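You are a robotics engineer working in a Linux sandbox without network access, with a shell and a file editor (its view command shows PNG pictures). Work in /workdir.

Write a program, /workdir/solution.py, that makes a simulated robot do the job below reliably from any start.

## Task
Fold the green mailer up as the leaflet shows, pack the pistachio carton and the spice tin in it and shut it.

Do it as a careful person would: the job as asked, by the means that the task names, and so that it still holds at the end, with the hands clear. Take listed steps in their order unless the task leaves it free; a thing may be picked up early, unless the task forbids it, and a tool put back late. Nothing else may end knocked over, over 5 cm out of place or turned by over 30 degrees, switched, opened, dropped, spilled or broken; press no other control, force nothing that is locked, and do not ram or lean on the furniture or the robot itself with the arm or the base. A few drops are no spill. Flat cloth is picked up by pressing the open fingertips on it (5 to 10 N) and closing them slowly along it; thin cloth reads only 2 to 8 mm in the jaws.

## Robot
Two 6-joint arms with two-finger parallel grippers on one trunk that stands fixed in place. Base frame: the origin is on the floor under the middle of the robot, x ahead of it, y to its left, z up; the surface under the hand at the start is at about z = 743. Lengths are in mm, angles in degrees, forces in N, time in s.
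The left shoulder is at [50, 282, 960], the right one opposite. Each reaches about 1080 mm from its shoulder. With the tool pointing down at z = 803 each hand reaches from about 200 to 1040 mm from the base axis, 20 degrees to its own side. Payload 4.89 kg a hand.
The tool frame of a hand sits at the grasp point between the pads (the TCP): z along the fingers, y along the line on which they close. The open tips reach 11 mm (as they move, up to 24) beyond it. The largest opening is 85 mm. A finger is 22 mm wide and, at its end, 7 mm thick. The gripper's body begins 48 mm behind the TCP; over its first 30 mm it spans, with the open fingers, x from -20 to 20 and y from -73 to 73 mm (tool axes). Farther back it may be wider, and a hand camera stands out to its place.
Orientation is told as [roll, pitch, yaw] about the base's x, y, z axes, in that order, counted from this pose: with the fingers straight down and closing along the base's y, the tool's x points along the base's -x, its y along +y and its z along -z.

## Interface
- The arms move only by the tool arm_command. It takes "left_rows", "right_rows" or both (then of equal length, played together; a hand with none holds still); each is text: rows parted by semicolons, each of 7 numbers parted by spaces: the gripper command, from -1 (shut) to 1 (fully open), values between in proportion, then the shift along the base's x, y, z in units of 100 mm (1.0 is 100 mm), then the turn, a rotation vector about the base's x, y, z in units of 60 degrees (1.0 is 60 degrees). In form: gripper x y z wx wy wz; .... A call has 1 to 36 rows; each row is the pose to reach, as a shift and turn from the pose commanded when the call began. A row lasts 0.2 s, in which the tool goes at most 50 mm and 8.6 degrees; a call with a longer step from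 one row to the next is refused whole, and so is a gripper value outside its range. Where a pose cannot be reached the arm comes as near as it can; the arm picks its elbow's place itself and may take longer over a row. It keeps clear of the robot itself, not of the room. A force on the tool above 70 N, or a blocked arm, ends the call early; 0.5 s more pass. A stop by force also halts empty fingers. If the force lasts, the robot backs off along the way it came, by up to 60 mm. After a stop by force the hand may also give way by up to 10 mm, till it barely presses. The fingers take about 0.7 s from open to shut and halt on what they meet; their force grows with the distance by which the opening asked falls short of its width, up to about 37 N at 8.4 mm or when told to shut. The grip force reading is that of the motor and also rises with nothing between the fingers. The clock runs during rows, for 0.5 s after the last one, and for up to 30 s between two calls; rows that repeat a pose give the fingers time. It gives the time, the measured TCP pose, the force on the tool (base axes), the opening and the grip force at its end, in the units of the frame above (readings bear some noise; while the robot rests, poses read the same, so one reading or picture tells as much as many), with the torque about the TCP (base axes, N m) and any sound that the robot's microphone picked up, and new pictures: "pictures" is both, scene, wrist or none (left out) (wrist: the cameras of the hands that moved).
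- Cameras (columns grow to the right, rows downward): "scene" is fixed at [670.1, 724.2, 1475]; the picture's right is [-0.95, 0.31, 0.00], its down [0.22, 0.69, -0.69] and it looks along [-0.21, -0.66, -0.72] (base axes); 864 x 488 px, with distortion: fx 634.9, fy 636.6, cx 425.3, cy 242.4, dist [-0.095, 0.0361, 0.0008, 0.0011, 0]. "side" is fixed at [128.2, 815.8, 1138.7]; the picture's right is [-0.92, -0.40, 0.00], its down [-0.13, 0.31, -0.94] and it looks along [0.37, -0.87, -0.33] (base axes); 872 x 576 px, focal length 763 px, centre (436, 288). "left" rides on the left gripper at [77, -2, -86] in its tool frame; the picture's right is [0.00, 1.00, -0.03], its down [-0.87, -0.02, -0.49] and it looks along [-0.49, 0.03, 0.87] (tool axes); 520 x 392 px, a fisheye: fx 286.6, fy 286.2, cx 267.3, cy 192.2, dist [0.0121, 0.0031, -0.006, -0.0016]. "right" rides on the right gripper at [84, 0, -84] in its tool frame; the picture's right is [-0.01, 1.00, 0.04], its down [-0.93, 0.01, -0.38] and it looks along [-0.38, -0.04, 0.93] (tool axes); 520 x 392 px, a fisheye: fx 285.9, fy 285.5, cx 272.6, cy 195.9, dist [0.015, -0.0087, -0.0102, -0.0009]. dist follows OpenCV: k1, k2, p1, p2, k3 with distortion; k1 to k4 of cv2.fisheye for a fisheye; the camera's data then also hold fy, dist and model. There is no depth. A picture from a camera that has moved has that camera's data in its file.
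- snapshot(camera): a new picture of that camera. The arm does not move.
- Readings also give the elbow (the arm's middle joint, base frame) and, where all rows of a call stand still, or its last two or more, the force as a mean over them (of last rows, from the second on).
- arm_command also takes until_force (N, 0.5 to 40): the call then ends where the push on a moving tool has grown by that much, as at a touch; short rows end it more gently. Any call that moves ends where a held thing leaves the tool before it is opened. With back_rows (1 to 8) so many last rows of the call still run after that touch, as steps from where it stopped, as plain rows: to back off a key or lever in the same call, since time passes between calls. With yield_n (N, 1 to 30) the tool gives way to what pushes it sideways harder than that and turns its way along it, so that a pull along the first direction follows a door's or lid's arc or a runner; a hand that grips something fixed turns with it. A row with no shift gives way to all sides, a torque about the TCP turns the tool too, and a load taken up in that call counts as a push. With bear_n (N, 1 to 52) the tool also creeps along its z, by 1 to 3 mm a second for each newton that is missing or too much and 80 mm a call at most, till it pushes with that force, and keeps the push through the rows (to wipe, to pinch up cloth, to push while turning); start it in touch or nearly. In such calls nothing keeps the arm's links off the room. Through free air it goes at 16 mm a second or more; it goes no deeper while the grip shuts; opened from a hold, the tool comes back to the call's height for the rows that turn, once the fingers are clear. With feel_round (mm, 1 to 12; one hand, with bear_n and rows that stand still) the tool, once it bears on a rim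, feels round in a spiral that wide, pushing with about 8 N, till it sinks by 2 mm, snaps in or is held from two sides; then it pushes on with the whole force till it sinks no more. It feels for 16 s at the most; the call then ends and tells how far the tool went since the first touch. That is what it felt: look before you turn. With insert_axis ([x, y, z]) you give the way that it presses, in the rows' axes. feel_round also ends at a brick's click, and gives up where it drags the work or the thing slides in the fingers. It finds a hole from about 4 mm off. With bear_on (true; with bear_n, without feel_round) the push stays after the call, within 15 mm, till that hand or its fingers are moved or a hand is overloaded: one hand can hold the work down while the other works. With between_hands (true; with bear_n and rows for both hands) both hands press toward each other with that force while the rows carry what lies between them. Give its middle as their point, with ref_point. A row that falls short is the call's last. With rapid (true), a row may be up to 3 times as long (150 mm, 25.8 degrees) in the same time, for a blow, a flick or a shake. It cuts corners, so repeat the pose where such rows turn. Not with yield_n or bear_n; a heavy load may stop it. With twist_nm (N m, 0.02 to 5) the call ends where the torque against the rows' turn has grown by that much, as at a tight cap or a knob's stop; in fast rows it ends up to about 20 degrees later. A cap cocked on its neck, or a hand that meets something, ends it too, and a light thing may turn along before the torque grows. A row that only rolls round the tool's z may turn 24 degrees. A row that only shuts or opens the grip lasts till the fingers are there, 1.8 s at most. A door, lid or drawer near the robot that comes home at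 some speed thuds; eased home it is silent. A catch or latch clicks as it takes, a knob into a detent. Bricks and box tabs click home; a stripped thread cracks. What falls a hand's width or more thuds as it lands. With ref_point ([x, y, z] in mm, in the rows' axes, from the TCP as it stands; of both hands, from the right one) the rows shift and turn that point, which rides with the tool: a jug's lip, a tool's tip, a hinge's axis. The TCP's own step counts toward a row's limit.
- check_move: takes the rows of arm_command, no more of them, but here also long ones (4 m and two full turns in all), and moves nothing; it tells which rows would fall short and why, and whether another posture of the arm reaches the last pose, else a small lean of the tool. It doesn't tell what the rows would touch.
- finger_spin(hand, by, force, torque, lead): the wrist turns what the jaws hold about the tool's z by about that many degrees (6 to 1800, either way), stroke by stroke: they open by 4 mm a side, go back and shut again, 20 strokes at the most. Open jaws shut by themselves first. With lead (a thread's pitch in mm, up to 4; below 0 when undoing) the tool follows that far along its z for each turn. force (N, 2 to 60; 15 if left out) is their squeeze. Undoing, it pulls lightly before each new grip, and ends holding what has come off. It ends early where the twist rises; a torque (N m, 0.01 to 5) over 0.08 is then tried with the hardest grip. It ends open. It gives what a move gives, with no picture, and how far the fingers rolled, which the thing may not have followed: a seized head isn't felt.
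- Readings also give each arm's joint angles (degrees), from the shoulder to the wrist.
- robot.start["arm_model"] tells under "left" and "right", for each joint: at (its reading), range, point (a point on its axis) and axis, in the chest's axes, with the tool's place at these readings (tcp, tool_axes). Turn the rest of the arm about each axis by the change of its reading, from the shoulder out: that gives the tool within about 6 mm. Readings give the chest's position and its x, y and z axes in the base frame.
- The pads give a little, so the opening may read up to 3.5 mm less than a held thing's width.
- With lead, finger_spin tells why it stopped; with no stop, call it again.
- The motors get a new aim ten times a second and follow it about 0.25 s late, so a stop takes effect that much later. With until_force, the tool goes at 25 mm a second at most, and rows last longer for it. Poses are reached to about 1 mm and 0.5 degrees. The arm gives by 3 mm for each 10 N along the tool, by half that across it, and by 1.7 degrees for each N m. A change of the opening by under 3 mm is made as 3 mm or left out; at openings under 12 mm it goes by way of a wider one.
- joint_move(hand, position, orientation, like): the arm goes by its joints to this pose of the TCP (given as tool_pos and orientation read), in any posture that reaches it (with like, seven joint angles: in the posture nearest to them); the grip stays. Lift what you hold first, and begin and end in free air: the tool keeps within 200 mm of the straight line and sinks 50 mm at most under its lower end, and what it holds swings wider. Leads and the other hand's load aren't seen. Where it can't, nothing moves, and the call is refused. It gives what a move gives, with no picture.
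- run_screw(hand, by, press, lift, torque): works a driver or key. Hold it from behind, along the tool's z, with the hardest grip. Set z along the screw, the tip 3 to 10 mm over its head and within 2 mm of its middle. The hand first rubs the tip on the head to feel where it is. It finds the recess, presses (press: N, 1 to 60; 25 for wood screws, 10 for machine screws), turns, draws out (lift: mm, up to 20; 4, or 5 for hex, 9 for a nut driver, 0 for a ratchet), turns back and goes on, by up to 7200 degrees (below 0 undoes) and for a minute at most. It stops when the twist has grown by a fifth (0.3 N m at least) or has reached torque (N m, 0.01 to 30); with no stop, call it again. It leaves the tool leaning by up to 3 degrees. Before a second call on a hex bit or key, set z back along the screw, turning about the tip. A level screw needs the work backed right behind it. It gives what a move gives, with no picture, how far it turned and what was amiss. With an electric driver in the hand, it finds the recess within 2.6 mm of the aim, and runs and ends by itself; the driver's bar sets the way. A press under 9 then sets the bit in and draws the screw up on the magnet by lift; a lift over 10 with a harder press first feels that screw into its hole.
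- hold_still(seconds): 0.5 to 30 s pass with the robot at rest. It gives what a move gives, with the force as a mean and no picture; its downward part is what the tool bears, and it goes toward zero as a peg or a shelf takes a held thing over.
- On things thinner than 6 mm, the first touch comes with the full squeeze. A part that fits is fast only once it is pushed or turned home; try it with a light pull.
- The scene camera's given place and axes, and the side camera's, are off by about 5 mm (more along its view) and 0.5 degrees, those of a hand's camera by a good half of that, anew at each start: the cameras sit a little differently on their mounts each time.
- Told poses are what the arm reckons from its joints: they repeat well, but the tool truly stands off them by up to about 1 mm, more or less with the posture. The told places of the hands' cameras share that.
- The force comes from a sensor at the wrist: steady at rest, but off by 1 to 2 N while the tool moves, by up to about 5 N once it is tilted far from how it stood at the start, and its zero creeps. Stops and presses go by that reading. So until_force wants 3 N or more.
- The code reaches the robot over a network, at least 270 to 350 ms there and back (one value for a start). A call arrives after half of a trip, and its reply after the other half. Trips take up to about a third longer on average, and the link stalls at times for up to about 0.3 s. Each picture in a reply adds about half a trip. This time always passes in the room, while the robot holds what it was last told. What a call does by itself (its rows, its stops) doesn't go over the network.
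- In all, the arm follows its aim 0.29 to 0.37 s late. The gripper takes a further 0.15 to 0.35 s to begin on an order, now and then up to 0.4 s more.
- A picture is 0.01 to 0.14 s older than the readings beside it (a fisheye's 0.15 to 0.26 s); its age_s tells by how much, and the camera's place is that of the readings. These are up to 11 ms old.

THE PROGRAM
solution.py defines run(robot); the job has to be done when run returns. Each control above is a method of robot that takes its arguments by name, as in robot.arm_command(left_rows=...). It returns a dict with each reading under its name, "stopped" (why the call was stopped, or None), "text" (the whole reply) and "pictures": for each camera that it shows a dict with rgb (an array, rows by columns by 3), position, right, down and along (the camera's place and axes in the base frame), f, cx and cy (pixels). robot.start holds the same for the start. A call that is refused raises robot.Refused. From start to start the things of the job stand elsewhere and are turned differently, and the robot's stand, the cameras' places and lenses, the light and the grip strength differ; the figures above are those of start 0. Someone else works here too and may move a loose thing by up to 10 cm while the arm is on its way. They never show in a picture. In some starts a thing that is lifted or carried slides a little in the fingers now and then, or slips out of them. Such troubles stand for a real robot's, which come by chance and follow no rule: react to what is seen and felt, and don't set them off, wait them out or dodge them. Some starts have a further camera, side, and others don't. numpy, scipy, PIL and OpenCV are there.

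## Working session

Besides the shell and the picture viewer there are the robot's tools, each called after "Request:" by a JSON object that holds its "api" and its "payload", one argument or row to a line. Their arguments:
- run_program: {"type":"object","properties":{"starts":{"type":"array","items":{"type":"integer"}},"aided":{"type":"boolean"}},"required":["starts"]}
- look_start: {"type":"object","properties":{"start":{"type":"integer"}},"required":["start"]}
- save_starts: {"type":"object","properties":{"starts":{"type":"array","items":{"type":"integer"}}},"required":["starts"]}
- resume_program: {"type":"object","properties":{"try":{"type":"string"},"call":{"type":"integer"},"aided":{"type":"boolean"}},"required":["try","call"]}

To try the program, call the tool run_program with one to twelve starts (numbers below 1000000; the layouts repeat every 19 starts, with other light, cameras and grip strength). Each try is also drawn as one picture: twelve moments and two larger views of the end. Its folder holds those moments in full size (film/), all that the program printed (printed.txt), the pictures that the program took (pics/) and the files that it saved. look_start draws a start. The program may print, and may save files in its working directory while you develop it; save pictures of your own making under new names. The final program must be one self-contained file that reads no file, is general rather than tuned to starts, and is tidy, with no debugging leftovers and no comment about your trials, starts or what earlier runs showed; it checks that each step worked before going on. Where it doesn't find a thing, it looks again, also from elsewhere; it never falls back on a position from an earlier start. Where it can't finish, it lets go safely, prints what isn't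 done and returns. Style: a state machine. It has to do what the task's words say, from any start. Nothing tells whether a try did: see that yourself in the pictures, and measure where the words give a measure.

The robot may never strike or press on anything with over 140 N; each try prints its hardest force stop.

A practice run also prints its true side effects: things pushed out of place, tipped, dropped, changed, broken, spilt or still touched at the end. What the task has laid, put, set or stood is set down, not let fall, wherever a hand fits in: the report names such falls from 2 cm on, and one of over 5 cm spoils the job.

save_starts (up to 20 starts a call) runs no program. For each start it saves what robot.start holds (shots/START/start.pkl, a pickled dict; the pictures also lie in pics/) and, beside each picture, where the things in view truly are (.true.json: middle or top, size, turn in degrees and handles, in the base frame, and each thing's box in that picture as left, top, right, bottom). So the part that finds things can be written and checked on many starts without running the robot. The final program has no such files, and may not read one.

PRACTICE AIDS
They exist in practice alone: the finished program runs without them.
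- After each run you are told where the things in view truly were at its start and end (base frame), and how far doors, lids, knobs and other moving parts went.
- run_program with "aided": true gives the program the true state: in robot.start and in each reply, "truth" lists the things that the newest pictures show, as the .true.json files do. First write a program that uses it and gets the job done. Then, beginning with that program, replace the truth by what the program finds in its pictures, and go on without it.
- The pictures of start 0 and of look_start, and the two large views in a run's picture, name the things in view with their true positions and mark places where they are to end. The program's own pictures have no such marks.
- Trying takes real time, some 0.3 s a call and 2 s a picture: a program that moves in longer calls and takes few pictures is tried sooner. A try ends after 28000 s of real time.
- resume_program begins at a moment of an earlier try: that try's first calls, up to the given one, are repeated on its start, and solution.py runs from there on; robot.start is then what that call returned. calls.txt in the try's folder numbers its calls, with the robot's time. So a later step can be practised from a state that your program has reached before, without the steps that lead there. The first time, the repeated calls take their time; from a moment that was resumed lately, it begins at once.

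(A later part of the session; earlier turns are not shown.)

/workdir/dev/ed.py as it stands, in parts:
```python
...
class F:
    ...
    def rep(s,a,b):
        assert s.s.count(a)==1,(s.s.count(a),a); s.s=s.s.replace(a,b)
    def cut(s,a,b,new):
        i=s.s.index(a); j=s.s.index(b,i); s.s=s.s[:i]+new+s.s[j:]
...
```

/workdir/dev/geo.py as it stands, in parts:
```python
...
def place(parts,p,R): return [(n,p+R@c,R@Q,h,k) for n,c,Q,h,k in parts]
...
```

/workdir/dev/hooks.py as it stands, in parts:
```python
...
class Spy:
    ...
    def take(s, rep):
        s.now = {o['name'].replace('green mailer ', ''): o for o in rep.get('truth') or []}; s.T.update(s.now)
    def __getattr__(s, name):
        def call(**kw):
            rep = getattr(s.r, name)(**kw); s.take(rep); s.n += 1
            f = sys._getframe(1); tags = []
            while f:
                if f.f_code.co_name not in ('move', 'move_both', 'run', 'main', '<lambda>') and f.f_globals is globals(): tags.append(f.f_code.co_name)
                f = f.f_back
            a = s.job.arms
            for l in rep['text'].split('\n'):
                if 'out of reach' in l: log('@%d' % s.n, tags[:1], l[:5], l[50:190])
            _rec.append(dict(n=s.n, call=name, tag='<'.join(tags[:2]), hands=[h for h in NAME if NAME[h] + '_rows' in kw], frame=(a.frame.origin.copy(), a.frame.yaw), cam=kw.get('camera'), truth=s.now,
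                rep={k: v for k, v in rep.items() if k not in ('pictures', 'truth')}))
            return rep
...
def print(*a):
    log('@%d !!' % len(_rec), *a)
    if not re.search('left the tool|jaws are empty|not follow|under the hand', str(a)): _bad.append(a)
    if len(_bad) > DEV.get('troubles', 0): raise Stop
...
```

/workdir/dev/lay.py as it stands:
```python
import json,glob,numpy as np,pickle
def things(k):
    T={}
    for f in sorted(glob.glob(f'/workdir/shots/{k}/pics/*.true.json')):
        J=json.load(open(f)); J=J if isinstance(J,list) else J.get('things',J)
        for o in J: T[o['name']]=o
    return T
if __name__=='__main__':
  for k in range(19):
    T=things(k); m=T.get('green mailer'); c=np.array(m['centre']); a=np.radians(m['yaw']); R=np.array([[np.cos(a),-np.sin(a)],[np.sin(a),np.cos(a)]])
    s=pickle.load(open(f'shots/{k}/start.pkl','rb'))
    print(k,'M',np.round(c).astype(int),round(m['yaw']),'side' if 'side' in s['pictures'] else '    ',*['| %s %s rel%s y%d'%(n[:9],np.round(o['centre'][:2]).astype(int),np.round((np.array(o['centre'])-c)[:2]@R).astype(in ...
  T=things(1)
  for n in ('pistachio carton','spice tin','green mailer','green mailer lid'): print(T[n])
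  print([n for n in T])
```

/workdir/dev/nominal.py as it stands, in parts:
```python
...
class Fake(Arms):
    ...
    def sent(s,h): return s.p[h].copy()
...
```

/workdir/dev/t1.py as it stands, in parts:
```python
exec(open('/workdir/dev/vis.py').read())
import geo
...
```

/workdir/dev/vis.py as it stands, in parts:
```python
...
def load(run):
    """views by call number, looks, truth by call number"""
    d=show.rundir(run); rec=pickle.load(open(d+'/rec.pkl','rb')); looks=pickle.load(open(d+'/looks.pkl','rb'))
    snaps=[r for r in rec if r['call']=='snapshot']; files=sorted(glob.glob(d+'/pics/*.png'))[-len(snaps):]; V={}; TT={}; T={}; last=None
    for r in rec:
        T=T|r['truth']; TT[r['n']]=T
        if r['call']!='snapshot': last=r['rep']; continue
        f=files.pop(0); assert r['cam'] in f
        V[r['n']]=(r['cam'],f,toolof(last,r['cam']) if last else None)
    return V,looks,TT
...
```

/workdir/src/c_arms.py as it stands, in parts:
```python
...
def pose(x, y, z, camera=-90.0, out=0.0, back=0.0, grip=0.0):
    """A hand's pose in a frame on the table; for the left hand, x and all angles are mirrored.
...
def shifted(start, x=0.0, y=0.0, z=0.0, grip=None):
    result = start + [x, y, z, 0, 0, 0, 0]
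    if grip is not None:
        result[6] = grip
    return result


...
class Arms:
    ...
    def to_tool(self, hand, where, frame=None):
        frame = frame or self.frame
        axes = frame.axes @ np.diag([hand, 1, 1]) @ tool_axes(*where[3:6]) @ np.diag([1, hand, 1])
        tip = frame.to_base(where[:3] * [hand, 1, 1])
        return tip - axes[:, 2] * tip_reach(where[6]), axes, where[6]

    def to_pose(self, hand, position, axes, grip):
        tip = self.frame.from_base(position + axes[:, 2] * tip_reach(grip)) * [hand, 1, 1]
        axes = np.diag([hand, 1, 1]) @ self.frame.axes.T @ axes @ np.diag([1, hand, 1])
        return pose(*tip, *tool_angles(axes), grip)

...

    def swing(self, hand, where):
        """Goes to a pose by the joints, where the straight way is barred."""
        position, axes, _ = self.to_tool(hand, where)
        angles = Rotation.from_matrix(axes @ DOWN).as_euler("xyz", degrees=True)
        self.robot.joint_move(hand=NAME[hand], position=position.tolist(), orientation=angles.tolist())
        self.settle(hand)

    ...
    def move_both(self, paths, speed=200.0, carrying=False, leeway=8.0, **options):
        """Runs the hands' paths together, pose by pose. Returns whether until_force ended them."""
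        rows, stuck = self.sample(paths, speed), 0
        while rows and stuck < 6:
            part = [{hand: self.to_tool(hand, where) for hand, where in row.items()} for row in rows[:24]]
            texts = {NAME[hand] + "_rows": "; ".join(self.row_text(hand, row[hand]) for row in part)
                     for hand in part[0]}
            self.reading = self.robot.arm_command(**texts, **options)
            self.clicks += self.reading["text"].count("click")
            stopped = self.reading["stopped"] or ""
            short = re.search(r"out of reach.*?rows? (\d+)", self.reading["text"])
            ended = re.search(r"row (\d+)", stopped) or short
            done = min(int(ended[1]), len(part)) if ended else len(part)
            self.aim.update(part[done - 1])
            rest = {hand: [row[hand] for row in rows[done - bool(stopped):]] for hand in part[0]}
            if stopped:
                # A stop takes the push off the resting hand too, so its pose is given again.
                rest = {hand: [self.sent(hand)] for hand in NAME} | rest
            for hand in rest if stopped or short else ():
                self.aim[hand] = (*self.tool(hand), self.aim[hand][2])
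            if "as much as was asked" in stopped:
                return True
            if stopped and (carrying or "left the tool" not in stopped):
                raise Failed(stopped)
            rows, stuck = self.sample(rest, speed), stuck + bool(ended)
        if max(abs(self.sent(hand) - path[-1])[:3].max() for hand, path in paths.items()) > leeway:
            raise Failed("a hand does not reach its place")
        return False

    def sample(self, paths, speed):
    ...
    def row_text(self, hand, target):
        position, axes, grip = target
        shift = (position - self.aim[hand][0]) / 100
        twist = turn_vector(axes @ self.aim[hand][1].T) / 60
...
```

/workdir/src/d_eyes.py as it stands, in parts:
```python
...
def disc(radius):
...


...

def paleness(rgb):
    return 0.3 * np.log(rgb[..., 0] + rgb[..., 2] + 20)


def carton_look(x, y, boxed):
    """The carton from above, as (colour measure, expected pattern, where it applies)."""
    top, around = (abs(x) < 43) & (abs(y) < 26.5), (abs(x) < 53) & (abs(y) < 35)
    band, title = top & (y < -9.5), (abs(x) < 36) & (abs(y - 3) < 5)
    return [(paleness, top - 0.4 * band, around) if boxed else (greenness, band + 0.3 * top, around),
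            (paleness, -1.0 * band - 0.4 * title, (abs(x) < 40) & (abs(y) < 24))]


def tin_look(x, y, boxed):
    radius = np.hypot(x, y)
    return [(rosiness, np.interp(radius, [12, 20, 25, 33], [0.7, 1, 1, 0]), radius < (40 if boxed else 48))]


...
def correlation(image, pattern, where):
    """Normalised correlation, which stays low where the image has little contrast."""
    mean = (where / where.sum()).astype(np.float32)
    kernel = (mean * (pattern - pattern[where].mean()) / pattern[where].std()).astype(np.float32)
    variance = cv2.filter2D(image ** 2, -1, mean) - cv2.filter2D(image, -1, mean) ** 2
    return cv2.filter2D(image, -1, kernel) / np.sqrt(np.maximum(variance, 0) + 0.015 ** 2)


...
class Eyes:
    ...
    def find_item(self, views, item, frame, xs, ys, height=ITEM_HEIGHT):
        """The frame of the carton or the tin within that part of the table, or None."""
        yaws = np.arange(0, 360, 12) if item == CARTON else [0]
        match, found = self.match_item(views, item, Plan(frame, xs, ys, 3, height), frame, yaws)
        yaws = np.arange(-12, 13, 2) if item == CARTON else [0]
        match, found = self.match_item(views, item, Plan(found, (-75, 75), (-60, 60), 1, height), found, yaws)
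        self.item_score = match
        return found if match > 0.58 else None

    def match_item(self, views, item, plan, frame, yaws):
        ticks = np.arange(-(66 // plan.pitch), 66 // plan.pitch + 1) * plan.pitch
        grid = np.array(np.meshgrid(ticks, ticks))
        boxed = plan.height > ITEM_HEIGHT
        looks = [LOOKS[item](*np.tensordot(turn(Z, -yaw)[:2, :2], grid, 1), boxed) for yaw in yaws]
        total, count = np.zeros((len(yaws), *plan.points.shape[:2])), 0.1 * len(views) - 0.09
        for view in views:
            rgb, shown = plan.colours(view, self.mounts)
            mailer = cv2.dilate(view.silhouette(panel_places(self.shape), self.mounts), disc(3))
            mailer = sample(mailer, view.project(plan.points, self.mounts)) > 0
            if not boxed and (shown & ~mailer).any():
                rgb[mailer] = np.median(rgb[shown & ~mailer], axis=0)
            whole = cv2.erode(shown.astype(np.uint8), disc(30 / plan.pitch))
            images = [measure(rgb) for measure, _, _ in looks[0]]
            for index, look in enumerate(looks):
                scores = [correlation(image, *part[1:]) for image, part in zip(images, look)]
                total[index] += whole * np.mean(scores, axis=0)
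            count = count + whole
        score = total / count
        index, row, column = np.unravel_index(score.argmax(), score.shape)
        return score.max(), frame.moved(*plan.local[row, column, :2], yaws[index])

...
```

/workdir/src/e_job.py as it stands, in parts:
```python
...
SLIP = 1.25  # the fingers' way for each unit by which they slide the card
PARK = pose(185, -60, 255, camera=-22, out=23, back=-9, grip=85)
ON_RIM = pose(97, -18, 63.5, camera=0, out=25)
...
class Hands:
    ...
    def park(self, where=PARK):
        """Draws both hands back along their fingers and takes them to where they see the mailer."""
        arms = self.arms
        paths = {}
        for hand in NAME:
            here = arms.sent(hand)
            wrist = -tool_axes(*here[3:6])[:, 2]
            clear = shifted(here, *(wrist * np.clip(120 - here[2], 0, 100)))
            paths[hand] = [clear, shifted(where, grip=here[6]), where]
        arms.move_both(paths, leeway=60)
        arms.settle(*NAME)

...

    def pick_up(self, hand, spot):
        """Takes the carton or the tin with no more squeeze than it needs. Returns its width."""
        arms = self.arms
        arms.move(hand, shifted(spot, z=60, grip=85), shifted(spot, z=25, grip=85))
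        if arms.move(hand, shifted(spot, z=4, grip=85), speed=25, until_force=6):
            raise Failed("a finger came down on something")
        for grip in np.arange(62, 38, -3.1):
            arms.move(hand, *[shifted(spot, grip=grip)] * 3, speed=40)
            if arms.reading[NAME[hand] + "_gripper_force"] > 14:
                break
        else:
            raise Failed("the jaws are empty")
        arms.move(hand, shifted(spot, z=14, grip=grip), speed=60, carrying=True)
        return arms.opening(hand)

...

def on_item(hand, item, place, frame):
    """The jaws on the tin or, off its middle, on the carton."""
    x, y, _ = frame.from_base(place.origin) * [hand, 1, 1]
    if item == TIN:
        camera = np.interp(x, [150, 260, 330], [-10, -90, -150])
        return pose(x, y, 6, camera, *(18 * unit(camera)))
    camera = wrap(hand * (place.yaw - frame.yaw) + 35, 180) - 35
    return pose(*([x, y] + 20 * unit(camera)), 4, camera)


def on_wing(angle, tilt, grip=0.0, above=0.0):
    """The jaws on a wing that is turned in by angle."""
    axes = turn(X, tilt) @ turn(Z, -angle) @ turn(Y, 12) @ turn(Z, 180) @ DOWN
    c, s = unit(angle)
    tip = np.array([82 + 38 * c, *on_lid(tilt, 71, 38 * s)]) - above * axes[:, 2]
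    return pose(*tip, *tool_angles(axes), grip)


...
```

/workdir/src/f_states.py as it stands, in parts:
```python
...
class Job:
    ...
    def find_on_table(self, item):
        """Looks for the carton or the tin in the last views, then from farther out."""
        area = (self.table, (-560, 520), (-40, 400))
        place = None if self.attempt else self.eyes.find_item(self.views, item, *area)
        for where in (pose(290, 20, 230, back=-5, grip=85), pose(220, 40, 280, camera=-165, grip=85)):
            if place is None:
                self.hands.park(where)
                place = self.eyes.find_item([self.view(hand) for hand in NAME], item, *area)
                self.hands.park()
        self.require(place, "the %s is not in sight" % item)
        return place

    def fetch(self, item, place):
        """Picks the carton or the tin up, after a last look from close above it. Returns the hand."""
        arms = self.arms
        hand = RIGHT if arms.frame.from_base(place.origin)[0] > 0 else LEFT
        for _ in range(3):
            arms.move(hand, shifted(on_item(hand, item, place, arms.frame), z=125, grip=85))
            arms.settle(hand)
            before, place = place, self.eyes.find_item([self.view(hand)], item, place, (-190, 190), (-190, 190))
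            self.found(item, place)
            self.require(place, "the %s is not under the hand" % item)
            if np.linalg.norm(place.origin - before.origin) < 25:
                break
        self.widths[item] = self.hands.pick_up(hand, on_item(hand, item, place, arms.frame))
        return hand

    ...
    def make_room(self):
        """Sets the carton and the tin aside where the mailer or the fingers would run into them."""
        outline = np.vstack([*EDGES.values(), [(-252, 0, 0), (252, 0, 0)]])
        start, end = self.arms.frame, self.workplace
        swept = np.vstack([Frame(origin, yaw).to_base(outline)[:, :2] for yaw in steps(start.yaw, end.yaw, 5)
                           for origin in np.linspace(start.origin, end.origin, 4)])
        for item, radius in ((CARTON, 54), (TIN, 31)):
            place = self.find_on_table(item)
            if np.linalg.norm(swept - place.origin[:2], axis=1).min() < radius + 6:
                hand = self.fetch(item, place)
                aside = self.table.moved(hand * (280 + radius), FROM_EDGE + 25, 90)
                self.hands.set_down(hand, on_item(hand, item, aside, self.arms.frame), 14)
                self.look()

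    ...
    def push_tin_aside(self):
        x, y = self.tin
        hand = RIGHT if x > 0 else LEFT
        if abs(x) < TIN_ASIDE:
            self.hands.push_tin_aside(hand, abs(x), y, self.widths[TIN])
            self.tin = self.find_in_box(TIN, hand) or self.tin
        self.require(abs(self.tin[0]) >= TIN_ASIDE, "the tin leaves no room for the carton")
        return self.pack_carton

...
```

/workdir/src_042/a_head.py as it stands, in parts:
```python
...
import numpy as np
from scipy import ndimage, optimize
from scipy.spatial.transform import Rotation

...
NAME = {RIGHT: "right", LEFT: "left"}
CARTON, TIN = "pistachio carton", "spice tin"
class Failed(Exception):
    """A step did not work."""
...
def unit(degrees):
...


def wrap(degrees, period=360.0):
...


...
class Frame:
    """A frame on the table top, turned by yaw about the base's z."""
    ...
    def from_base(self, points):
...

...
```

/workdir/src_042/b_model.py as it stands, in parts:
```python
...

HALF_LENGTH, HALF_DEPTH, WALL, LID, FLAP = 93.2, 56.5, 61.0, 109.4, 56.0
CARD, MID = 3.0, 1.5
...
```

```bash
cd /workdir && python3 dev/show.py 45/14 26:31 | cut -c1-200; python3 - <<'E'
import pickle
r=pickle.load(open('/workdir/runs/045_start14/rec.pkl','rb')); last={}
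for x in r:
    for n in ('pistachio carton','spice tin'):
        o=x['truth'].get(n)
        if o and o['centre']!=last.get(n) and x['n']<95: last[n]=o['centre']; print(x['n'],x['tag'],n[:5],o['centre'],o['yaw'])
E
cd dev && python3 - <<'E'
from ed import *
with F('a') as f: f.rep("from scipy import ndimage, optimize\n","")
with F('b') as f: f.rep("HALF_LENGTH, HALF_DEPTH, WALL, LID, FLAP = 93.2, 56.5, 61.0, 109.4, 56.0","HALF_LENGTH, HALF_DEPTH, WALL, LID = 93.2, 56.5, 61.0, 109.4")
with F('c') as f:
    f.rep('''    def swing(self''','''    def reaches(self, hand, *path):
        path = [(self.sent(hand) + path[0]) / 2, *path]
        rows = "; ".join(self.row_text(hand, self.to_tool(hand, where)) for where in path)
        return "fall short" not in self.robot.check_move(**{NAME[hand] + "_rows": rows})["text"]

    def swing(self''')
    f.rep("while rows and stuck < 6:","while rows and stuck < 16:")
    f.rep('''            rows, stuck = self.sample(rest, speed), stuck + bool(ended)
''','''            if short and any(abs(self.sent(hand) - where)[:3].max() > (12 if where[2] < 80 else 60)
                             for hand, where in rows[done - 1].items()):
                break
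            rows, stuck = self.sample(rest, speed), stuck + bool(ended)
''')
with F('d') as f:
    f.rep('''def paleness(rgb):''','''def blueness(rgb):
    red, green, blue = np.moveaxis(rgb, -1, 0)
    return (2 * blue - red - green) / (red + green + blue + 40)


def paleness(rgb):''')
    f.cut('''    return [(paleness, top - 0.4 * band, around) if boxed''','''def tin_look''','''    label = (paleness, -1.0 * band - 0.4 * title, (abs(x) < 40) & (abs(y) < 24))
    if boxed:
        return [label, (paleness, top - 0.4 * band, around)]
    return [label, (rosiness, -1.0 * band - 0.35 * top, around), (blueness, top - 1.4 * band, around)]


''')
    f.rep("0.015 ** 2","0.012 ** 2")
    f.rep("0.1 * len(views) - 0.09","0.02 * len(views) - 0.01")
    f.rep("whole * np.mean(scores, axis=0)","whole * np.min(scores, axis=0)")
    f.rep("self.mounts), disc(3))","self.mounts), disc(7))")
    f.rep("match > 0.58","match > 0.55")
with F('e') as f:
    f.rep('''        paths = {}
        for hand in NAME:
            here = arms.sent(hand)
''','''        facing = Frame(arms.frame.origin, np.clip(arms.frame.yaw, -105, -60))
        paths = {}
        for hand in NAME:
            here, there = arms.sent(hand), arms.to_pose(hand, *arms.to_tool(hand, where, facing))
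''')
    f.rep("[clear, shifted(where, grip=here[6]), where]","[clear, shifted(there, grip=here[6]), there]")
    f.rep('''    def pick_up(self''','''    def on_item(self, hand, item, place):
        """The jaws on the tin or, off its middle, on the carton, in the best pose that the arm reaches."""
        frame = self.arms.frame
        x, y, _ = frame.from_base(place.origin) * [hand, 1, 1]
        if item == TIN:
            cameras = np.interp(x, [150, 260, 330], [-10, -90, -150]) + np.array([0, -45, -90, 45, 90])
            spots = [pose(x, y, 6, camera, *(18 * unit(camera))) for camera in cameras]
        else:
            first = wrap(hand * (place.yaw - frame.yaw) + 35, 180) - 35
            spots = [pose(*([x, y] + 20 * unit(camera)), 4, camera) for camera in (first, wrap(first + 250) - 70)]
        for spot in spots:
            if self.arms.reaches(hand, shifted(spot, z=HOVER), spot):
                return spot
        raise Failed("the %s is out of reach" % item)

    def pick_up(self''')
    f.cut("def on_item(hand, item, place, frame):","def on_wing","")
    f.rep("PARK = pose","HOVER = 125.0  # the height from which a hand looks at what it is to pick up\nPARK = pose")
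with F('f') as f:
    f.rep("shifted(on_item(hand, item, place, arms.frame), z=125, grip=85)","shifted(self.hands.on_item(hand, item, place), z=HOVER, grip=85)")
    f.rep("self.hands.pick_up(hand, on_item(hand, item, place, arms.frame))","self.hands.pick_up(hand, self.hands.on_item(hand, item, place))")
    f.rep("on_item(hand, item, aside, self.arms.frame)","self.hands.on_item(hand, item, aside)")
    f.rep('''        if abs(x) < TIN_ASIDE:''','''        far_enough = 13 + self.widths[TIN] / 2
        if abs(x) < far_enough:''')
    f.rep(">= TIN_ASIDE",">= far_enough")
    f.rep("(-560, 520), (-40, 400)","(-560, 520), (20, 400)")
E
cd .. && python3 dev/lint.py && cat dev/ed.py && sed -i 's/rep = getattr(s.r, name)(\*\*kw); s.take(rep); s.n += 1/rep = getattr(s.r, name)(**kw)\n            if name == "check_move": return rep\n            s.take(rep); s.n += 1/' dev/hooks.py && tail -3 runs/044_start0/calls.txt | cut -c1-100; ./full 2
```

```text
26 fetch<make_room L(-217,270,129 g85 F0,0,0 )  M(0,0,0,0)
30 pick_up<fetch L(-215,268,17 g85 F0,0,2 )  stopped in row 5 (left hand): the force on the tool changed by as much as w
1 park<find_mailer pista [513.0, 53.0, 745.0] -99.0
1 park<find_mailer spice [381.0, -501.0, 745.0] -107.0
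29 pick_up<fetch pista [463.0, 133.0, 745.0] -96.0
52 pick_up<fetch pista [464.0, 133.0, 745.0] -97.0
53 pick_up<fetch pista [464.0, 133.0, 746.0] -97.0
54 pick_up<fetch pista [463.0, 133.0, 760.0] -97.0
55 set_down<make_room pista [513.0, 187.0, 759.0] -11.0
56 set_down<make_room pista [513.0, 187.0, 755.0] -11.0
57 set_down<make_room pista [513.0, 187.0, 746.0] -11.0
58 set_down<make_room pista [513.0, 187.0, 745.0] -11.0
84 pick_up<fetch spice [382.0, -501.0, 745.0] -107.0
86 pick_up<fetch spice [381.0, -500.0, 758.0] -107.0
87 set_down<make_room spice [388.0, -443.0, 759.0] -85.0
88 set_down<make_room spice [388.0, -443.0, 753.0] -85.0
89 set_down<make_room spice [388.0, -443.0, 747.0] -85.0
90 set_down<make_room spice [389.0, -443.0, 746.0] -85.0
undefined log in find_mailer
unused globals {'along_outline', 'at_heights'}
unused Eyes item_score
no attr Eyes debug
no attr Job looked
no attr Job found
no attr Job looked
no attr Job found
long lines [440, 706, 1270]
"""from ed import *; with F('e') as f: f.rep(a,b); f.cut(start,end,new)"""
import glob
class F:
    def __init__(s,k): s.p=glob.glob('/workdir/src/%s_*.py'%k)[0] if len(k)==1 else k
    def __enter__(s): s.s=open(s.p).read(); return s
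    def rep(s,a,b):
        assert s.s.count(a)==1,(s.s.count(a),a); s.s=s.s.replace(a,b)
    def cut(s,a,b,new):
        i=s.s.index(a); j=s.s.index(b,i); s.s=s.s[:i]+new+s.s[j:]
    def __exit__(s,t,*a):
        if not t: open(s.p,'w').write(s.s)
360 143.8 s check_move
361 144.3 s check_move
362 144.7 s check_move
```

```bash
cd /workdir && python3 - <<'E'
import sys; sys.path.insert(0,'dev')
from ed import *
with F('dev/hooks.py') as f: f.rep('''
            if name == "check_move": return rep
            s.take(rep)''','; s.take(rep)')
with F('dev/vis.py') as f: f.rep("        if r['call']!='snapshot': last","        if r['call']=='check_move': continue\n        if r['call']!='snapshot': last")
E
sed -i "s/'left the tool|jaws are empty/'came down on|left the tool|jaws are empty/" dev/hooks.py; grep -c "def on_item\|def reaches\|def blueness" src/*.py; cat dev/drift.py; ./full 2
```

```text
src/a_head.py:0
src/b_model.py:0
src/c_arms.py:1
src/d_eyes.py:1
src/e_job.py:1
src/f_states.py:0
"""drift.py RUN.. : calls in which the mailer or an item moved by over 3 mm / 2.5 deg"""
import sys,pickle; sys.path.insert(0,'/workdir/dev'); import show,geo,numpy as np
for k in sys.argv[1:]:
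    rec=pickle.load(open(show.rundir(k)+'/rec.pkl','rb')); last={}; out=[]
    for r in rec:
        R=geo.rot(geo.Z,r['frame'][1])
        for n in ('green mailer','spice tin','pistachio carton','mailer leaflet'):
            o=r['truth'].get(n)
            if not o: continue
            if n in last:
                d=(R.T@(np.array(o['centre'])-last[n][0]['centre']))[:2]; a=(o['yaw']-last[n][0]['yaw']+180)%360-180
                own=r['tag'].startswith(('slide','pry<crease_back')) if n[0]=='g' else r['tag'].startswith(('set_down','pick_up','push_tin','slide'))
                if (np.abs(d).max()>4.5 or abs(a)>2.5) and not own: out.append('%d-%d %s %s(%.0f,%.0f,%.0f)'%(last[n][1],r['n'],r['tag'].split('<')[0],n[0].upper(),*d,a))
            last[n]=(o,r['n'])
    print(k,'; '.join(out))
```

Request:
{"api": "run_program", "payload": {
  "starts": [7,8,14,3,11,12],
  "aided": true
}}

```text
start 7: the program did not end by itself; ended at 506 s after 230 calls; force stops 0; side effects: none; picture: runs/047_start7/film.png
truly, at the start (base frame, mm): green mailer middle [551.0, -234.0, 734.0], turned -67.0 degrees; pistachio carton middle [644.0, 173.0, 742.0], turned 10.0 degrees; green mailer inside top [555.0, -233.0, 736.0], turned -67.0 degrees; spice tin middle [534.0, -432.0, 741.0], turned -92.0 degrees; green mailer right front ear middle [517.0, -374.0, 734.0], turned to -0.0 degrees (shut 90.0, open 0.0); green mailer right wall top middle [613.0, -380.0, 734.0], turned to 0.0 degrees (shut 90.0, open 0.0); green mailer right inner wall middle [626.0, -410.0, 734.0], turned to 0.0 degrees (shut 90.0, open 0.0); green mailer right outer wall middle [600.0, -349.0, 734.0], turned to -0.0 degrees (shut 90.0, open 0.0); green mailer front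 wall middle [471.0, -269.0, 734.0], turned to 0.0 degrees (shut 90.0, open 0.0); green mailer left inner wall middle [476.0, -59.0, 734.0], turned to 0.0 degrees (shut 90.0, open 0.0); green mailer left back ear middle [585.0, -95.0, 734.0], turned to 0.0 degrees (shut 90.0, open 0.0); green mailer left wall top middle [489.0, -89.0, 734.0], turned to 0.0 degrees (shut 90.0, open 0.0); green mailer left lid wing middle [669.0, -70.0, 734.0], turned to 0.0 degrees (shut 90.0, open 0.0); green mailer left outer wall middle [502.0, -120.0, 734.0], turned to -0.0 degrees (shut 90.0, open 0.0); green mailer right back ear middle [675.0, -307.0, 734.0], turned to 0.0 degrees (shut 90.0, open 0.0); green mailer back wall middle [631.0, -200.0, 734.0], turned to -0.0 degrees (shut 90.0, open 0.0)
truly, at the end (base frame, mm): green mailer middle [603.0, -248.0, 734.0], turned -92.0 degrees; pistachio carton middle [644.0, 173.0, 742.0], turned 10.0 degrees; green mailer inside top [607.0, -248.0, 736.0], turned -92.0 degrees; spice tin middle [486.0, -538.0, 741.0], turned -148.0 degrees; green mailer left inner wall middle [609.0, -89.0, 803.0], turned to 25.4 degrees (shut 90.0, open 0.0); green mailer left wall top middle [609.0, -104.0, 774.0], turned to 1.4 degrees (shut 90.0, open 0.0); green mailer left front ear middle [561.0, -149.0, 770.0], turned to 72.1 degrees (shut 90.0, open 0.0); green mailer right front ear middle [553.0, -343.0, 770.0], turned to 73.5 degrees (shut 90.0, open 0.0); green mailer left lid wing middle [716.0, -148.0, 838.0], turned to 0.0 degrees (shut 90.0, open 0.0); green mailer right lid wing middle [708.0, -357.0, 838.0], turned to 0.2 degrees (shut 90.0, open 0.0); green mailer left outer wall middle [607.0, -131.0, 753.0], turned to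 37.9 degrees (shut 90.0, open 0.0); green mailer right inner wall middle [595.0, -438.0, 743.0], turned to 17.7 degrees (shut 90.0, open 0.0); green mailer left back ear middle [656.0, -152.0, 771.0], turned to 70.7 degrees (shut 90.0, open 0.0); green mailer right back ear middle [647.0, -348.0, 771.0], turned to 71.4 degrees (shut 90.0, open 0.0); green mailer right wall top middle [596.0, -406.0, 734.0], turned to -1.5 degrees (shut 90.0, open 0.0); green mailer right outer wall middle [598.0, -372.0, 734.0], turned to 0.1 degrees (shut 90.0, open 0.0)
truly, parts that move: green mailer right front ear turns from 90 (shut) to 0 (open) degrees: -0 at the start, -3.2 to 142 on the way, 73.5 at the end; green mailer right wall top turns from 90 (shut) to 0 (open) degrees: 0 at the start, -1.5 to 14.8 on the way, -1.5 at the end; green mailer right inner wall turns from 90 (shut) to 0 (open) degrees: 0 at the start, 0 to 18.3 on the way, 17.7 at the end; green mailer right outer wall turns from 90 (shut) to 0 (open) degrees: -0 at the start, -0.1 to 3.5 on the way, 0.1 at the end; green mailer front wall turns from 90 (shut) to 0 (open) degrees: 0 at the start, 0 to 138.7 on the way, 67.7 at the end; green mailer left inner wall turns from 90 (shut) to 0 (open) degrees: 0 at the start, 0 to 54.2 on the way, 25.4 at the end; green mailer left back ear turns from 90 (shut) to 0 (open) degrees: 0 at the start, -1.1 to 136.2 on the way, 70.7 at the end; green mailer left wall top turns from 90 (shut) to 0 (open) degrees: 0 at the start, -0.1 to 14.8 on the way, 1.4 at the end

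start 8: the program ran to its end; ended at 907 s after 442 calls; force stops 0; side effects: none; picture: runs/047_start8/film.png
truly, at the start (base frame, mm): green mailer middle [722.0, -55.0, 743.0], turned -12.0 degrees; pistachio carton middle [556.0, 238.0, 751.0], turned -77.0 degrees; green mailer inside top [723.0, -51.0, 745.0], turned -12.0 degrees; spice tin middle [821.0, -237.0, 751.0], turned -49.0 degrees; green mailer left lid wing middle [655.0, 136.0, 743.0], turned to 0.0 degrees (shut 90.0, open 0.0); green mailer front wall middle [705.0, -140.0, 743.0], turned to 0.0 degrees (shut 90.0, open 0.0); green mailer left front ear middle [592.0, -115.0, 743.0], turned to -0.0 degrees (shut 90.0, open 0.0); green mailer left back ear middle [627.0, 52.0, 743.0], turned to 0.0 degrees (shut 90.0, open 0.0); green mailer tuck flap middle [774.0, 194.0, 743.0], turned to -0.0 degrees (shut 90.0, open 0.0); green mailer right front ear middle [817.0, -162.0, 743.0], turned to -0.0 degrees (shut 90.0, open 0.0); green mailer lid middle [758.0, 114.0, 743.0], turned to -0.0 degrees (shut 90.0, open 0.0); green mailer left inner wall middle [535.0, -16.0, 743.0], turned to 0.0 degrees (shut 90.0, open 0.0); green mailer left outer wall middle [601.0, -30.0, 743.0], turned to -0.0 degrees (shut 90.0, open 0.0); green mailer left wall top middle [568.0, -23.0, 743.0], turned to 0.0 degrees (shut 90.0, open 0.0); green mailer back wall middle [740.0, 31.0, 743.0], turned to -0.0 degrees (shut 90.0, open 0.0); green mailer right outer wall middle [844.0, -80.0, 743.0], turned to -0.0 degrees (shut 90.0, open 0.0)
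truly, at the end (base frame, mm): green mailer middle [700.0, -82.0, 743.0], turned -75.0 degrees; pistachio carton middle [696.0, -67.0, 754.0], turned 15.0 degrees; green mailer inside top [703.0, -81.0, 745.0], turned -75.0 degrees; spice tin middle [729.0, -123.0, 754.0], turned -61.0 degrees; green mailer left lid wing middle [730.0, 34.0, 860.0], turned to 0.1 degrees (shut 90.0, open 0.0); green mailer right lid wing middle [784.0, -168.0, 860.0], turned to -0.5 degrees (shut 90.0, open 0.0); green mailer left wall top middle [676.0, 5.0, 804.0], turned to 89.5 degrees (shut 90.0, open 0.0); green mailer right wall top middle [723.0, -169.0, 804.0], turned to 91.7 degrees (shut 90.0, open 0.0); green mailer tuck flap middle [759.0, -66.0, 941.0], turned to 1.3 degrees (shut 90.0, open 0.0); green mailer left front ear middle [645.0, -4.0, 773.0], turned to 89.5 degrees (shut 90.0, open 0.0); green mailer right front ear middle [692.0, -178.0, 773.0], turned to 89.5 degrees (shut 90.0, open 0.0); green mailer left outer wall middle [675.0, 8.0, 774.0], turned to 89.5 degrees (shut 90.0, open 0.0); green mailer right outer wall middle [724.0, -173.0, 774.0], turned to 89.5 degrees (shut 90.0, open 0.0); green mailer left inner wall middle [677.0, 1.0, 774.0], turned to 89.8 degrees (shut 90.0, open 0.0); green mailer right inner wall middle [722.0, -166.0, 774.0], turned to 87.6 degrees (shut 90.0, open 0.0); green mailer lid middle [757.0, -67.0, 859.0], turned to -1.0 degrees (shut 90.0, open 0.0)
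truly, parts that move: green mailer left lid wing turns from 90 (shut) to 0 (open) degrees: 0 at the start, 0 to 0.2 on the way, 0.1 at the end; green mailer front wall turns from 90 (shut) to 0 (open) degrees: 0 at the start, 0 to 138.4 on the way, 89.1 at the end; green mailer left front ear turns from 90 (shut) to 0 (open) degrees: -0 at the start, -3 to 139.8 on the way, 89.5 at the end; green mailer left back ear turns from 90 (shut) to 0 (open) degrees: 0 at the start, -1 to 137.2 on the way, 89.5 at the end; green mailer tuck flap turns from 90 (shut) to 0 (open) degrees: -0 at the start, -0 to 2.6 on the way, 1.3 at the end; green mailer right front ear turns from 90 (shut) to 0 (open) degrees: -0 at the start, -3 to 141.2 on the way, 89.5 at the end; green mailer lid turns from 90 (shut) to 0 (open) degrees: -0 at the start, -1.3 to 10.6 on the way, -1 at the end; green mailer left inner wall turns from 90 (shut) to 0 (open) degrees: 0 at the start, 0 to 111 on the way, 89.8 at the end

start 14: the program ran to its end; ended at 1197 s after 558 calls; force stops 0; side effects: none; picture: runs/047_start14/film.png
truly, at the start (base frame, mm): green mailer middle [419.0, -257.0, 737.0], turned -55.0 degrees; pistachio carton middle [513.0, 53.0, 745.0], turned -99.0 degrees; green mailer inside top [423.0, -255.0, 739.0], turned -55.0 degrees; spice tin middle [381.0, -501.0, 745.0], turned -107.0 degrees; green mailer left lid wing middle [502.0, -72.0, 737.0], turned to 0.0 degrees (shut 90.0, open 0.0); green mailer left back ear middle [424.0, -114.0, 737.0], turned to 0.0 degrees (shut 90.0, open 0.0); green mailer right inner wall middle [528.0, -414.0, 737.0], turned to 0.0 degrees (shut 90.0, open 0.0); green mailer right front ear middle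 [415.0, -400.0, 737.0], turned to -0.0 degrees (shut 90.0, open 0.0); green mailer right wall top middle [509.0, -387.0, 737.0], turned to 0.0 degrees (shut 90.0, open 0.0); green mailer lid middle [561.0, -159.0, 737.0], turned to -0.0 degrees (shut 90.0, open 0.0); green mailer back wall middle [491.0, -207.0, 737.0], turned to -0.0 degrees (shut 90.0, open 0.0); green mailer left outer wall middle [349.0, -155.0, 737.0], turned to -0.0 degrees (shut 90.0, open 0.0); green mailer left wall top middle [330.0, -127.0, 737.0], turned to 0.0 degrees (shut 90.0, open 0.0); green mailer right outer wall middle [490.0, -359.0, 737.0], turned to -0.0 degrees (shut 90.0, open 0.0); green mailer left inner wall middle [311.0, -100.0, 737.0], turned to 0.0 degrees (shut 90.0, open 0.0); green mailer tuck flap middle [628.0, -112.0, 737.0], turned to -0.0 degrees (shut 90.0, open 0.0)
truly, at the end (base frame, mm): green mailer middle [576.0, -174.0, 737.0], turned -91.0 degrees; pistachio carton middle [577.0, -159.0, 748.0], turned -1.0 degrees; green mailer inside top [580.0, -174.0, 739.0], turned -91.0 degrees; spice tin middle [594.0, -224.0, 748.0], turned -21.0 degrees; green mailer right wall top middle [574.0, -264.0, 798.0], turned to 92.7 degrees (shut 90.0, open 0.0); green mailer left wall top middle [577.0, -84.0, 798.0], turned to 92.6 degrees (shut 90.0, open 0.0); green mailer right front ear middle [542.0, -264.0, 767.0], turned to 89.5 degrees (shut 90.0, open 0.0); green mailer left front ear middle [546.0, -83.0, 767.0], turned to 89.5 degrees (shut 90.0, open 0.0); green mailer right lid wing middle [574.0, -257.0, 774.0], turned to 89.0 degrees (shut 90.0, open 0.0); green mailer left lid wing middle [578.0, -92.0, 774.0], turned to 89.0 degrees (shut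 90.0, open 0.0); green mailer right outer wall middle [574.0, -268.0, 768.0], turned to 89.6 degrees (shut 90.0, open 0.0); green mailer left outer wall middle [578.0, -81.0, 768.0], turned to 89.6 degrees (shut 90.0, open 0.0); green mailer right inner wall middle [574.0, -261.0, 768.0], turned to 86.7 degrees (shut 90.0, open 0.0); green mailer left inner wall middle [577.0, -88.0, 768.0], turned to 86.7 degrees (shut 90.0, open 0.0); green mailer left back ear middle [608.0, -85.0, 766.0], turned to 89.5 degrees (shut 90.0, open 0.0); green mailer right back ear middle [605.0, -265.0, 766.0], turned to 89.5 degrees (shut 90.0, open 0.0)
truly, parts that move: green mailer left lid wing turns from 90 (shut) to 0 (open) degrees: 0 at the start, 0 to 93.3 on the way, 89 at the end; green mailer left back ear turns from 90 (shut) to 0 (open) degrees: 0 at the start, -1.1 to 135.8 on the way, 89.5 at the end; green mailer right inner wall turns from 90 (shut) to 0 (open) degrees: 0 at the start, 0 to 111.1 on the way, 86.7 at the end; green mailer right front ear turns from 90 (shut) to 0 (open) degrees: -0 at the start, -3.6 to 141.6 on the way, 89.5 at the end; green mailer right wall top turns from 90 (shut) to 0 (open) degrees: 0 at the start, -0.6 to 93.9 on the way, 92.7 at the end; green mailer lid turns from 90 (shut) to 0 (open) degrees: -0 at the start, -1 to 91.2 on the way, 91.2 at the end; green mailer back wall turns from 90 (shut) to 0 (open) degrees: -0 at the start, -0 to 135.2 on the way, 91.3 at the end; green mailer left outer wall turns from 90 (shut) to 0 (open) degrees: -0 at the start, -0 to 92.3 on the way, 89.6 at the end

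start 3: the program did not end by itself; ended at 911 s after 426 calls; force stops 0; side effects: none; picture: runs/047_start3/film.png
truly, at the start (base frame, mm): green mailer middle [470.0, -15.0, 749.0], turned -61.0 degrees; pistachio carton middle [495.0, 254.0, 756.0], turned -83.0 degrees; green mailer inside top [473.0, -14.0, 750.0], turned -61.0 degrees; spice tin middle [428.0, -381.0, 756.0], turned -80.0 degrees; green mailer right inner wall middle [561.0, -183.0, 749.0], turned to 0.0 degrees (shut 90.0, open 0.0); green mailer right wall top middle [545.0, -154.0, 749.0], turned to 0.0 degrees (shut 90.0, open 0.0); green mailer right outer wall middle [529.0, -124.0, 749.0], turned to -0.0 degrees (shut 90.0, open 0.0); green mailer left lid wing middle [571.0, 159.0, 749.0], turned to 0.0 degrees (shut 90.0, open 0.0); green mailer right front ear middle [449.0, -157.0, 749.0], turned to -0.0 degrees (shut 90.0, open 0.0); green mailer left back ear middle [490.0, 126.0, 749.0], turned to 0.0 degrees (shut 90.0, open 0.0); green mailer right back ear middle [600.0, -75.0, 749.0], turned to 0.0 degrees (shut 90.0, open 0.0); green mailer lid middle [621.0, 67.0, 749.0], turned to -0.0 degrees (shut 90.0, open 0.0); green mailer back wall middle [546.0, 26.0, 749.0], turned to -0.0 degrees (shut 90.0, open 0.0); green mailer left outer wall middle [410.0, 93.0, 749.0], turned to -0.0 degrees (shut 90.0, open 0.0); green mailer tuck flap middle [693.0, 106.0, 749.0], turned to -0.0 degrees (shut 90.0, open 0.0); green mailer left wall top middle [394.0, 123.0, 749.0], turned to 0.0 degrees (shut 90.0, open 0.0)
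truly, at the end (base frame, mm): green mailer middle [583.0, -24.0, 749.0], turned -92.0 degrees; pistachio carton middle [582.0, -8.0, 759.0], turned -2.0 degrees; green mailer inside top [587.0, -25.0, 750.0], turned -92.0 degrees; spice tin middle [603.0, -77.0, 759.0], turned -22.0 degrees; green mailer right lid wing middle [639.0, -131.0, 865.0], turned to -0.3 degrees (shut 90.0, open 0.0); green mailer left lid wing middle [646.0, 78.0, 865.0], turned to 0.0 degrees (shut 90.0, open 0.0); green mailer tuck flap middle [645.0, -27.0, 946.0], turned to 1.2 degrees (shut 90.0, open 0.0); green mailer right wall top middle [580.0, -115.0, 810.0], turned to 92.8 degrees (shut 90.0, open 0.0); green mailer left wall top middle [586.0, 66.0, 810.0], turned to 92.7 degrees (shut 90.0, open 0.0); green mailer lid middle [642.0, -27.0, 865.0], turned to -1.2 degrees (shut 90.0, open 0.0); green mailer right outer wall middle [579.0, -118.0, 779.0], turned to 89.5 degrees (shut 90.0, open 0.0); green mailer right back ear middle [612.0, -116.0, 778.0], turned to 89.5 degrees (shut 90.0, open 0.0); green mailer left back ear middle [618.0, 65.0, 778.0], turned to 89.5 degrees (shut 90.0, open 0.0); green mailer left outer wall middle [586.0, 69.0, 779.0], turned to 89.5 degrees (shut 90.0, open 0.0); green mailer right inner wall middle [580.0, -111.0, 779.0], turned to 86.6 degrees (shut 90.0, open 0.0); green mailer left inner wall middle [586.0, 62.0, 779.0], turned to 86.6 degrees (shut 90.0, open 0.0)
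truly, parts that move: green mailer right inner wall turns from 90 (shut) to 0 (open) degrees: 0 at the start, 0 to 113.7 on the way, 86.6 at the end; green mailer right wall top turns from 90 (shut) to 0 (open) degrees: 0 at the start, -0.2 to 93.9 on the way, 92.8 at the end; green mailer right outer wall turns from 90 (shut) to 0 (open) degrees: -0 at the start, -0.2 to 90.5 on the way, 89.5 at the end; green mailer left lid wing turns from 90 (shut) to 0 (open) degrees: 0 at the start, 0 to 0 on the way, 0 at the end; green mailer right front ear turns from 90 (shut) to 0 (open) degrees: -0 at the start, -3.1 to 140 on the way, 89.5 at the end; green mailer left back ear turns from 90 (shut) to 0 (open) degrees: 0 at the start, -1.2 to 138.8 on the way, 89.5 at the end; green mailer right back ear turns from 90 (shut) to 0 (open) degrees: 0 at the start, -1.2 to 138.5 on the way, 89.5 at the end; green mailer lid turns from 90 (shut) to 0 (open) degrees: -0 at the start, -1.5 to 10.5 on the way, -1.2 at the end

start 11: the program ran to its end; ended at 660 s after 290 calls; force stops 0; side effects: none; picture: runs/047_start11/film.png
truly, at the start (base frame, mm): green mailer middle [662.0, -16.0, 735.0], turned -126.0 degrees; pistachio carton middle [696.0, 229.0, 742.0], turned -67.0 degrees; green mailer inside top [665.0, -19.0, 737.0], turned -126.0 degrees; spice tin middle [567.0, -338.0, 742.0], turned -84.0 degrees; green mailer left front ear middle [661.0, 127.0, 735.0], turned to -0.0 degrees (shut 90.0, open 0.0); green mailer front wall middle [592.0, 35.0, 735.0], turned to 0.0 degrees (shut 90.0, open 0.0); green mailer right inner wall middle [548.0, -170.0, 735.0], turned to 0.0 degrees (shut 90.0, open 0.0); green mailer right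 wall top middle [568.0, -143.0, 735.0], turned to 0.0 degrees (shut 90.0, open 0.0); green mailer right outer wall middle [588.0, -116.0, 735.0], turned to -0.0 degrees (shut 90.0, open 0.0); green mailer right front ear middle [524.0, -58.0, 735.0], turned to -0.0 degrees (shut 90.0, open 0.0); green mailer right back ear middle [662.0, -160.0, 735.0], turned to 0.0 degrees (shut 90.0, open 0.0); green mailer left outer wall middle [735.0, 84.0, 735.0], turned to -0.0 degrees (shut 90.0, open 0.0); green mailer left wall top middle [755.0, 111.0, 735.0], turned to 0.0 degrees (shut 90.0, open 0.0); green mailer left inner wall middle [775.0, 138.0, 735.0], turned to 0.0 degrees (shut 90.0, open 0.0); green mailer right lid wing middle [739.0, -203.0, 735.0], turned to 0.0 degrees (shut 90.0, open 0.0); green mailer back wall middle [732.0, -68.0, 735.0], turned to -0.0 degrees (shut 90.0, open 0.0)
truly, at the end (base frame, mm): green mailer middle [602.0, -3.0, 735.0], turned -92.0 degrees; pistachio carton middle [656.0, 322.0, 742.0], turned -8.0 degrees; green mailer inside top [606.0, -3.0, 737.0], turned -92.0 degrees; spice tin middle [567.0, -338.0, 742.0], turned -84.0 degrees; green mailer left lid wing middle [669.0, 100.0, 851.0], turned to 0.0 degrees (shut 90.0, open 0.0); green mailer right lid wing middle [663.0, -109.0, 851.0], turned to 0.0 degrees (shut 90.0, open 0.0); green mailer tuck flap middle [671.0, -5.0, 932.0], turned to 1.3 degrees (shut 90.0, open 0.0); green mailer right inner wall middle [597.0, -170.0, 796.0], turned to 24.0 degrees (shut 90.0, open 0.0); green mailer left wall top middle [604.0, 87.0, 796.0], turned to 92.3 degrees (shut 90.0, open 0.0); green mailer right wall top middle [597.0, -151.0, 769.0], turned to 1.2 degrees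 (shut 90.0, open 0.0); green mailer left front ear middle [571.0, 88.0, 766.0], turned to 89.5 degrees (shut 90.0, open 0.0); green mailer right front ear middle [565.0, -97.0, 766.0], turned to 78.9 degrees (shut 90.0, open 0.0); green mailer lid middle [666.0, -5.0, 851.0], turned to -1.2 degrees (shut 90.0, open 0.0); green mailer left outer wall middle [604.0, 91.0, 766.0], turned to 89.5 degrees (shut 90.0, open 0.0); green mailer left inner wall middle [604.0, 83.0, 766.0], turned to 87.0 degrees (shut 90.0, open 0.0); green mailer right outer wall middle [598.0, -122.0, 751.0], turned to 31.9 degrees (shut 90.0, open 0.0)
truly, parts that move: green mailer left front ear turns from 90 (shut) to 0 (open) degrees: -0 at the start, -3 to 140.7 on the way, 89.5 at the end; green mailer front wall turns from 90 (shut) to 0 (open) degrees: 0 at the start, 0 to 138.4 on the way, 86.5 at the end; green mailer right inner wall turns from 90 (shut) to 0 (open) degrees: 0 at the start, 0 to 43.6 on the way, 24 at the end; green mailer right wall top turns from 90 (shut) to 0 (open) degrees: 0 at the start, -1.3 to 14.8 on the way, 1.2 at the end; green mailer right outer wall turns from 90 (shut) to 0 (open) degrees: -0 at the start, -0.1 to 82.3 on the way, 31.9 at the end; green mailer right front ear turns from 90 (shut) to 0 (open) degrees: -0 at the start, -3 to 141 on the way, 78.9 at the end; green mailer right back ear turns from 90 (shut) to 0 (open) degrees: 0 at the start, -1.1 to 139.6 on the way, 79.3 at the end; green mailer left outer wall turns from 90 (shut) to 0 (open) degrees: -0 at the start, -0 to 91.8 on the way, 89.5 at the end

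start 12: the program ran to its end; ended at 904 s after 419 calls; force stops 0; side effects: none; picture: runs/047_start12/film.png
truly, at the start (base frame, mm): green mailer middle [529.0, -172.0, 747.0], turned -106.0 degrees; pistachio carton middle [583.0, 165.0, 754.0], turned -34.0 degrees; green mailer inside top [533.0, -173.0, 749.0], turned -106.0 degrees; spice tin middle [519.0, -479.0, 755.0], turned -88.0 degrees; green mailer left inner wall middle [580.0, 12.0, 747.0], turned to 0.0 degrees (shut 90.0, open 0.0); green mailer left wall top middle [571.0, -20.0, 747.0], turned to 0.0 degrees (shut 90.0, open 0.0); green mailer left outer wall middle [562.0, -52.0, 747.0], turned to -0.0 degrees (shut 90.0, open 0.0); green mailer left front ear middle [477.0, -38.0, 747.0], turned to -0.0 degrees (shut 90.0, open 0.0); green mailer left back ear middle [642.0, -84.0, 747.0], turned to 0.0 degrees (shut 90.0, open 0.0); green mailer right inner wall middle [477.0, -356.0, 747.0], turned to 0.0 degrees (shut 90.0, open 0.0); green mailer right wall top middle [486.0, -324.0, 747.0], turned to 0.0 degrees (shut 90.0, open 0.0); green mailer right back ear middle [580.0, -305.0, 747.0], turned to 0.0 degrees (shut 90.0, open 0.0); green mailer front wall middle [445.0, -148.0, 747.0], turned to 0.0 degrees (shut 90.0, open 0.0); green mailer left lid wing middle [724.0, -118.0, 747.0], turned to 0.0 degrees (shut 90.0, open 0.0); green mailer right lid wing middle [667.0, -319.0, 747.0], turned to 0.0 degrees (shut 90.0, open 0.0); green mailer right outer wall middle [495.0, -291.0, 747.0], turned to -0.0 degrees (shut 90.0, open 0.0)
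truly, at the end (base frame, mm): green mailer middle [611.0, -191.0, 747.0], turned -92.0 degrees; pistachio carton middle [615.0, -174.0, 757.0], turned -2.0 degrees; green mailer inside top [615.0, -191.0, 749.0], turned -92.0 degrees; spice tin middle [630.0, -240.0, 758.0], turned -58.0 degrees; green mailer tuck flap middle [651.0, -192.0, 941.0], turned to 31.1 degrees (shut 90.0, open 0.0); green mailer right lid wing middle [663.0, -297.0, 864.0], turned to -0.2 degrees (shut 90.0, open 0.0); green mailer left lid wing middle [670.0, -88.0, 864.0], turned to 0.0 degrees (shut 90.0, open 0.0); green mailer right wall top middle [608.0, -281.0, 808.0], turned to 92.6 degrees (shut 90.0, open 0.0); green mailer left wall top middle [613.0, -101.0, 808.0], turned to 88.6 degrees (shut 90.0, open 0.0); green mailer lid middle [666.0, -193.0, 863.0], turned to 1.5 degrees (shut 90.0, open 0.0); green mailer right front ear middle [576.0, -280.0, 777.0], turned to 89.5 degrees (shut 90.0, open 0.0); green mailer left front ear middle [582.0, -100.0, 777.0], turned to 89.5 degrees (shut 90.0, open 0.0); green mailer right outer wall middle [608.0, -285.0, 778.0], turned to 89.5 degrees (shut 90.0, open 0.0); green mailer left outer wall middle [614.0, -98.0, 778.0], turned to 89.5 degrees (shut 90.0, open 0.0); green mailer right inner wall middle [608.0, -277.0, 778.0], turned to 86.7 degrees (shut 90.0, open 0.0); green mailer left inner wall middle [613.0, -105.0, 778.0], turned to 90.7 degrees (shut 90.0, open 0.0)
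truly, parts that move: green mailer left inner wall turns from 90 (shut) to 0 (open) degrees: 0 at the start, 0 to 111.2 on the way, 90.7 at the end; green mailer left wall top turns from 90 (shut) to 0 (open) degrees: 0 at the start, -0.2 to 89.4 on the way, 88.6 at the end; green mailer left outer wall turns from 90 (shut) to 0 (open) degrees: -0 at the start, -0 to 92 on the way, 89.5 at the end; green mailer left front ear turns from 90 (shut) to 0 (open) degrees: -0 at the start, -3.1 to 141.9 on the way, 89.5 at the end; green mailer left back ear turns from 90 (shut) to 0 (open) degrees: 0 at the start, -1.4 to 138 on the way, 89.5 at the end; green mailer right inner wall turns from 90 (shut) to 0 (open) degrees: 0 at the start, 0 to 110.2 on the way, 86.7 at the end; green mailer right wall top turns from 90 (shut) to 0 (open) degrees: 0 at the start, -0.2 to 93.8 on the way, 92.6 at the end; green mailer right back ear turns from 90 (shut) to 0 (open) degrees: 0 at the start, -1.4 to 139.5 on the way, 89.7 at the end
```

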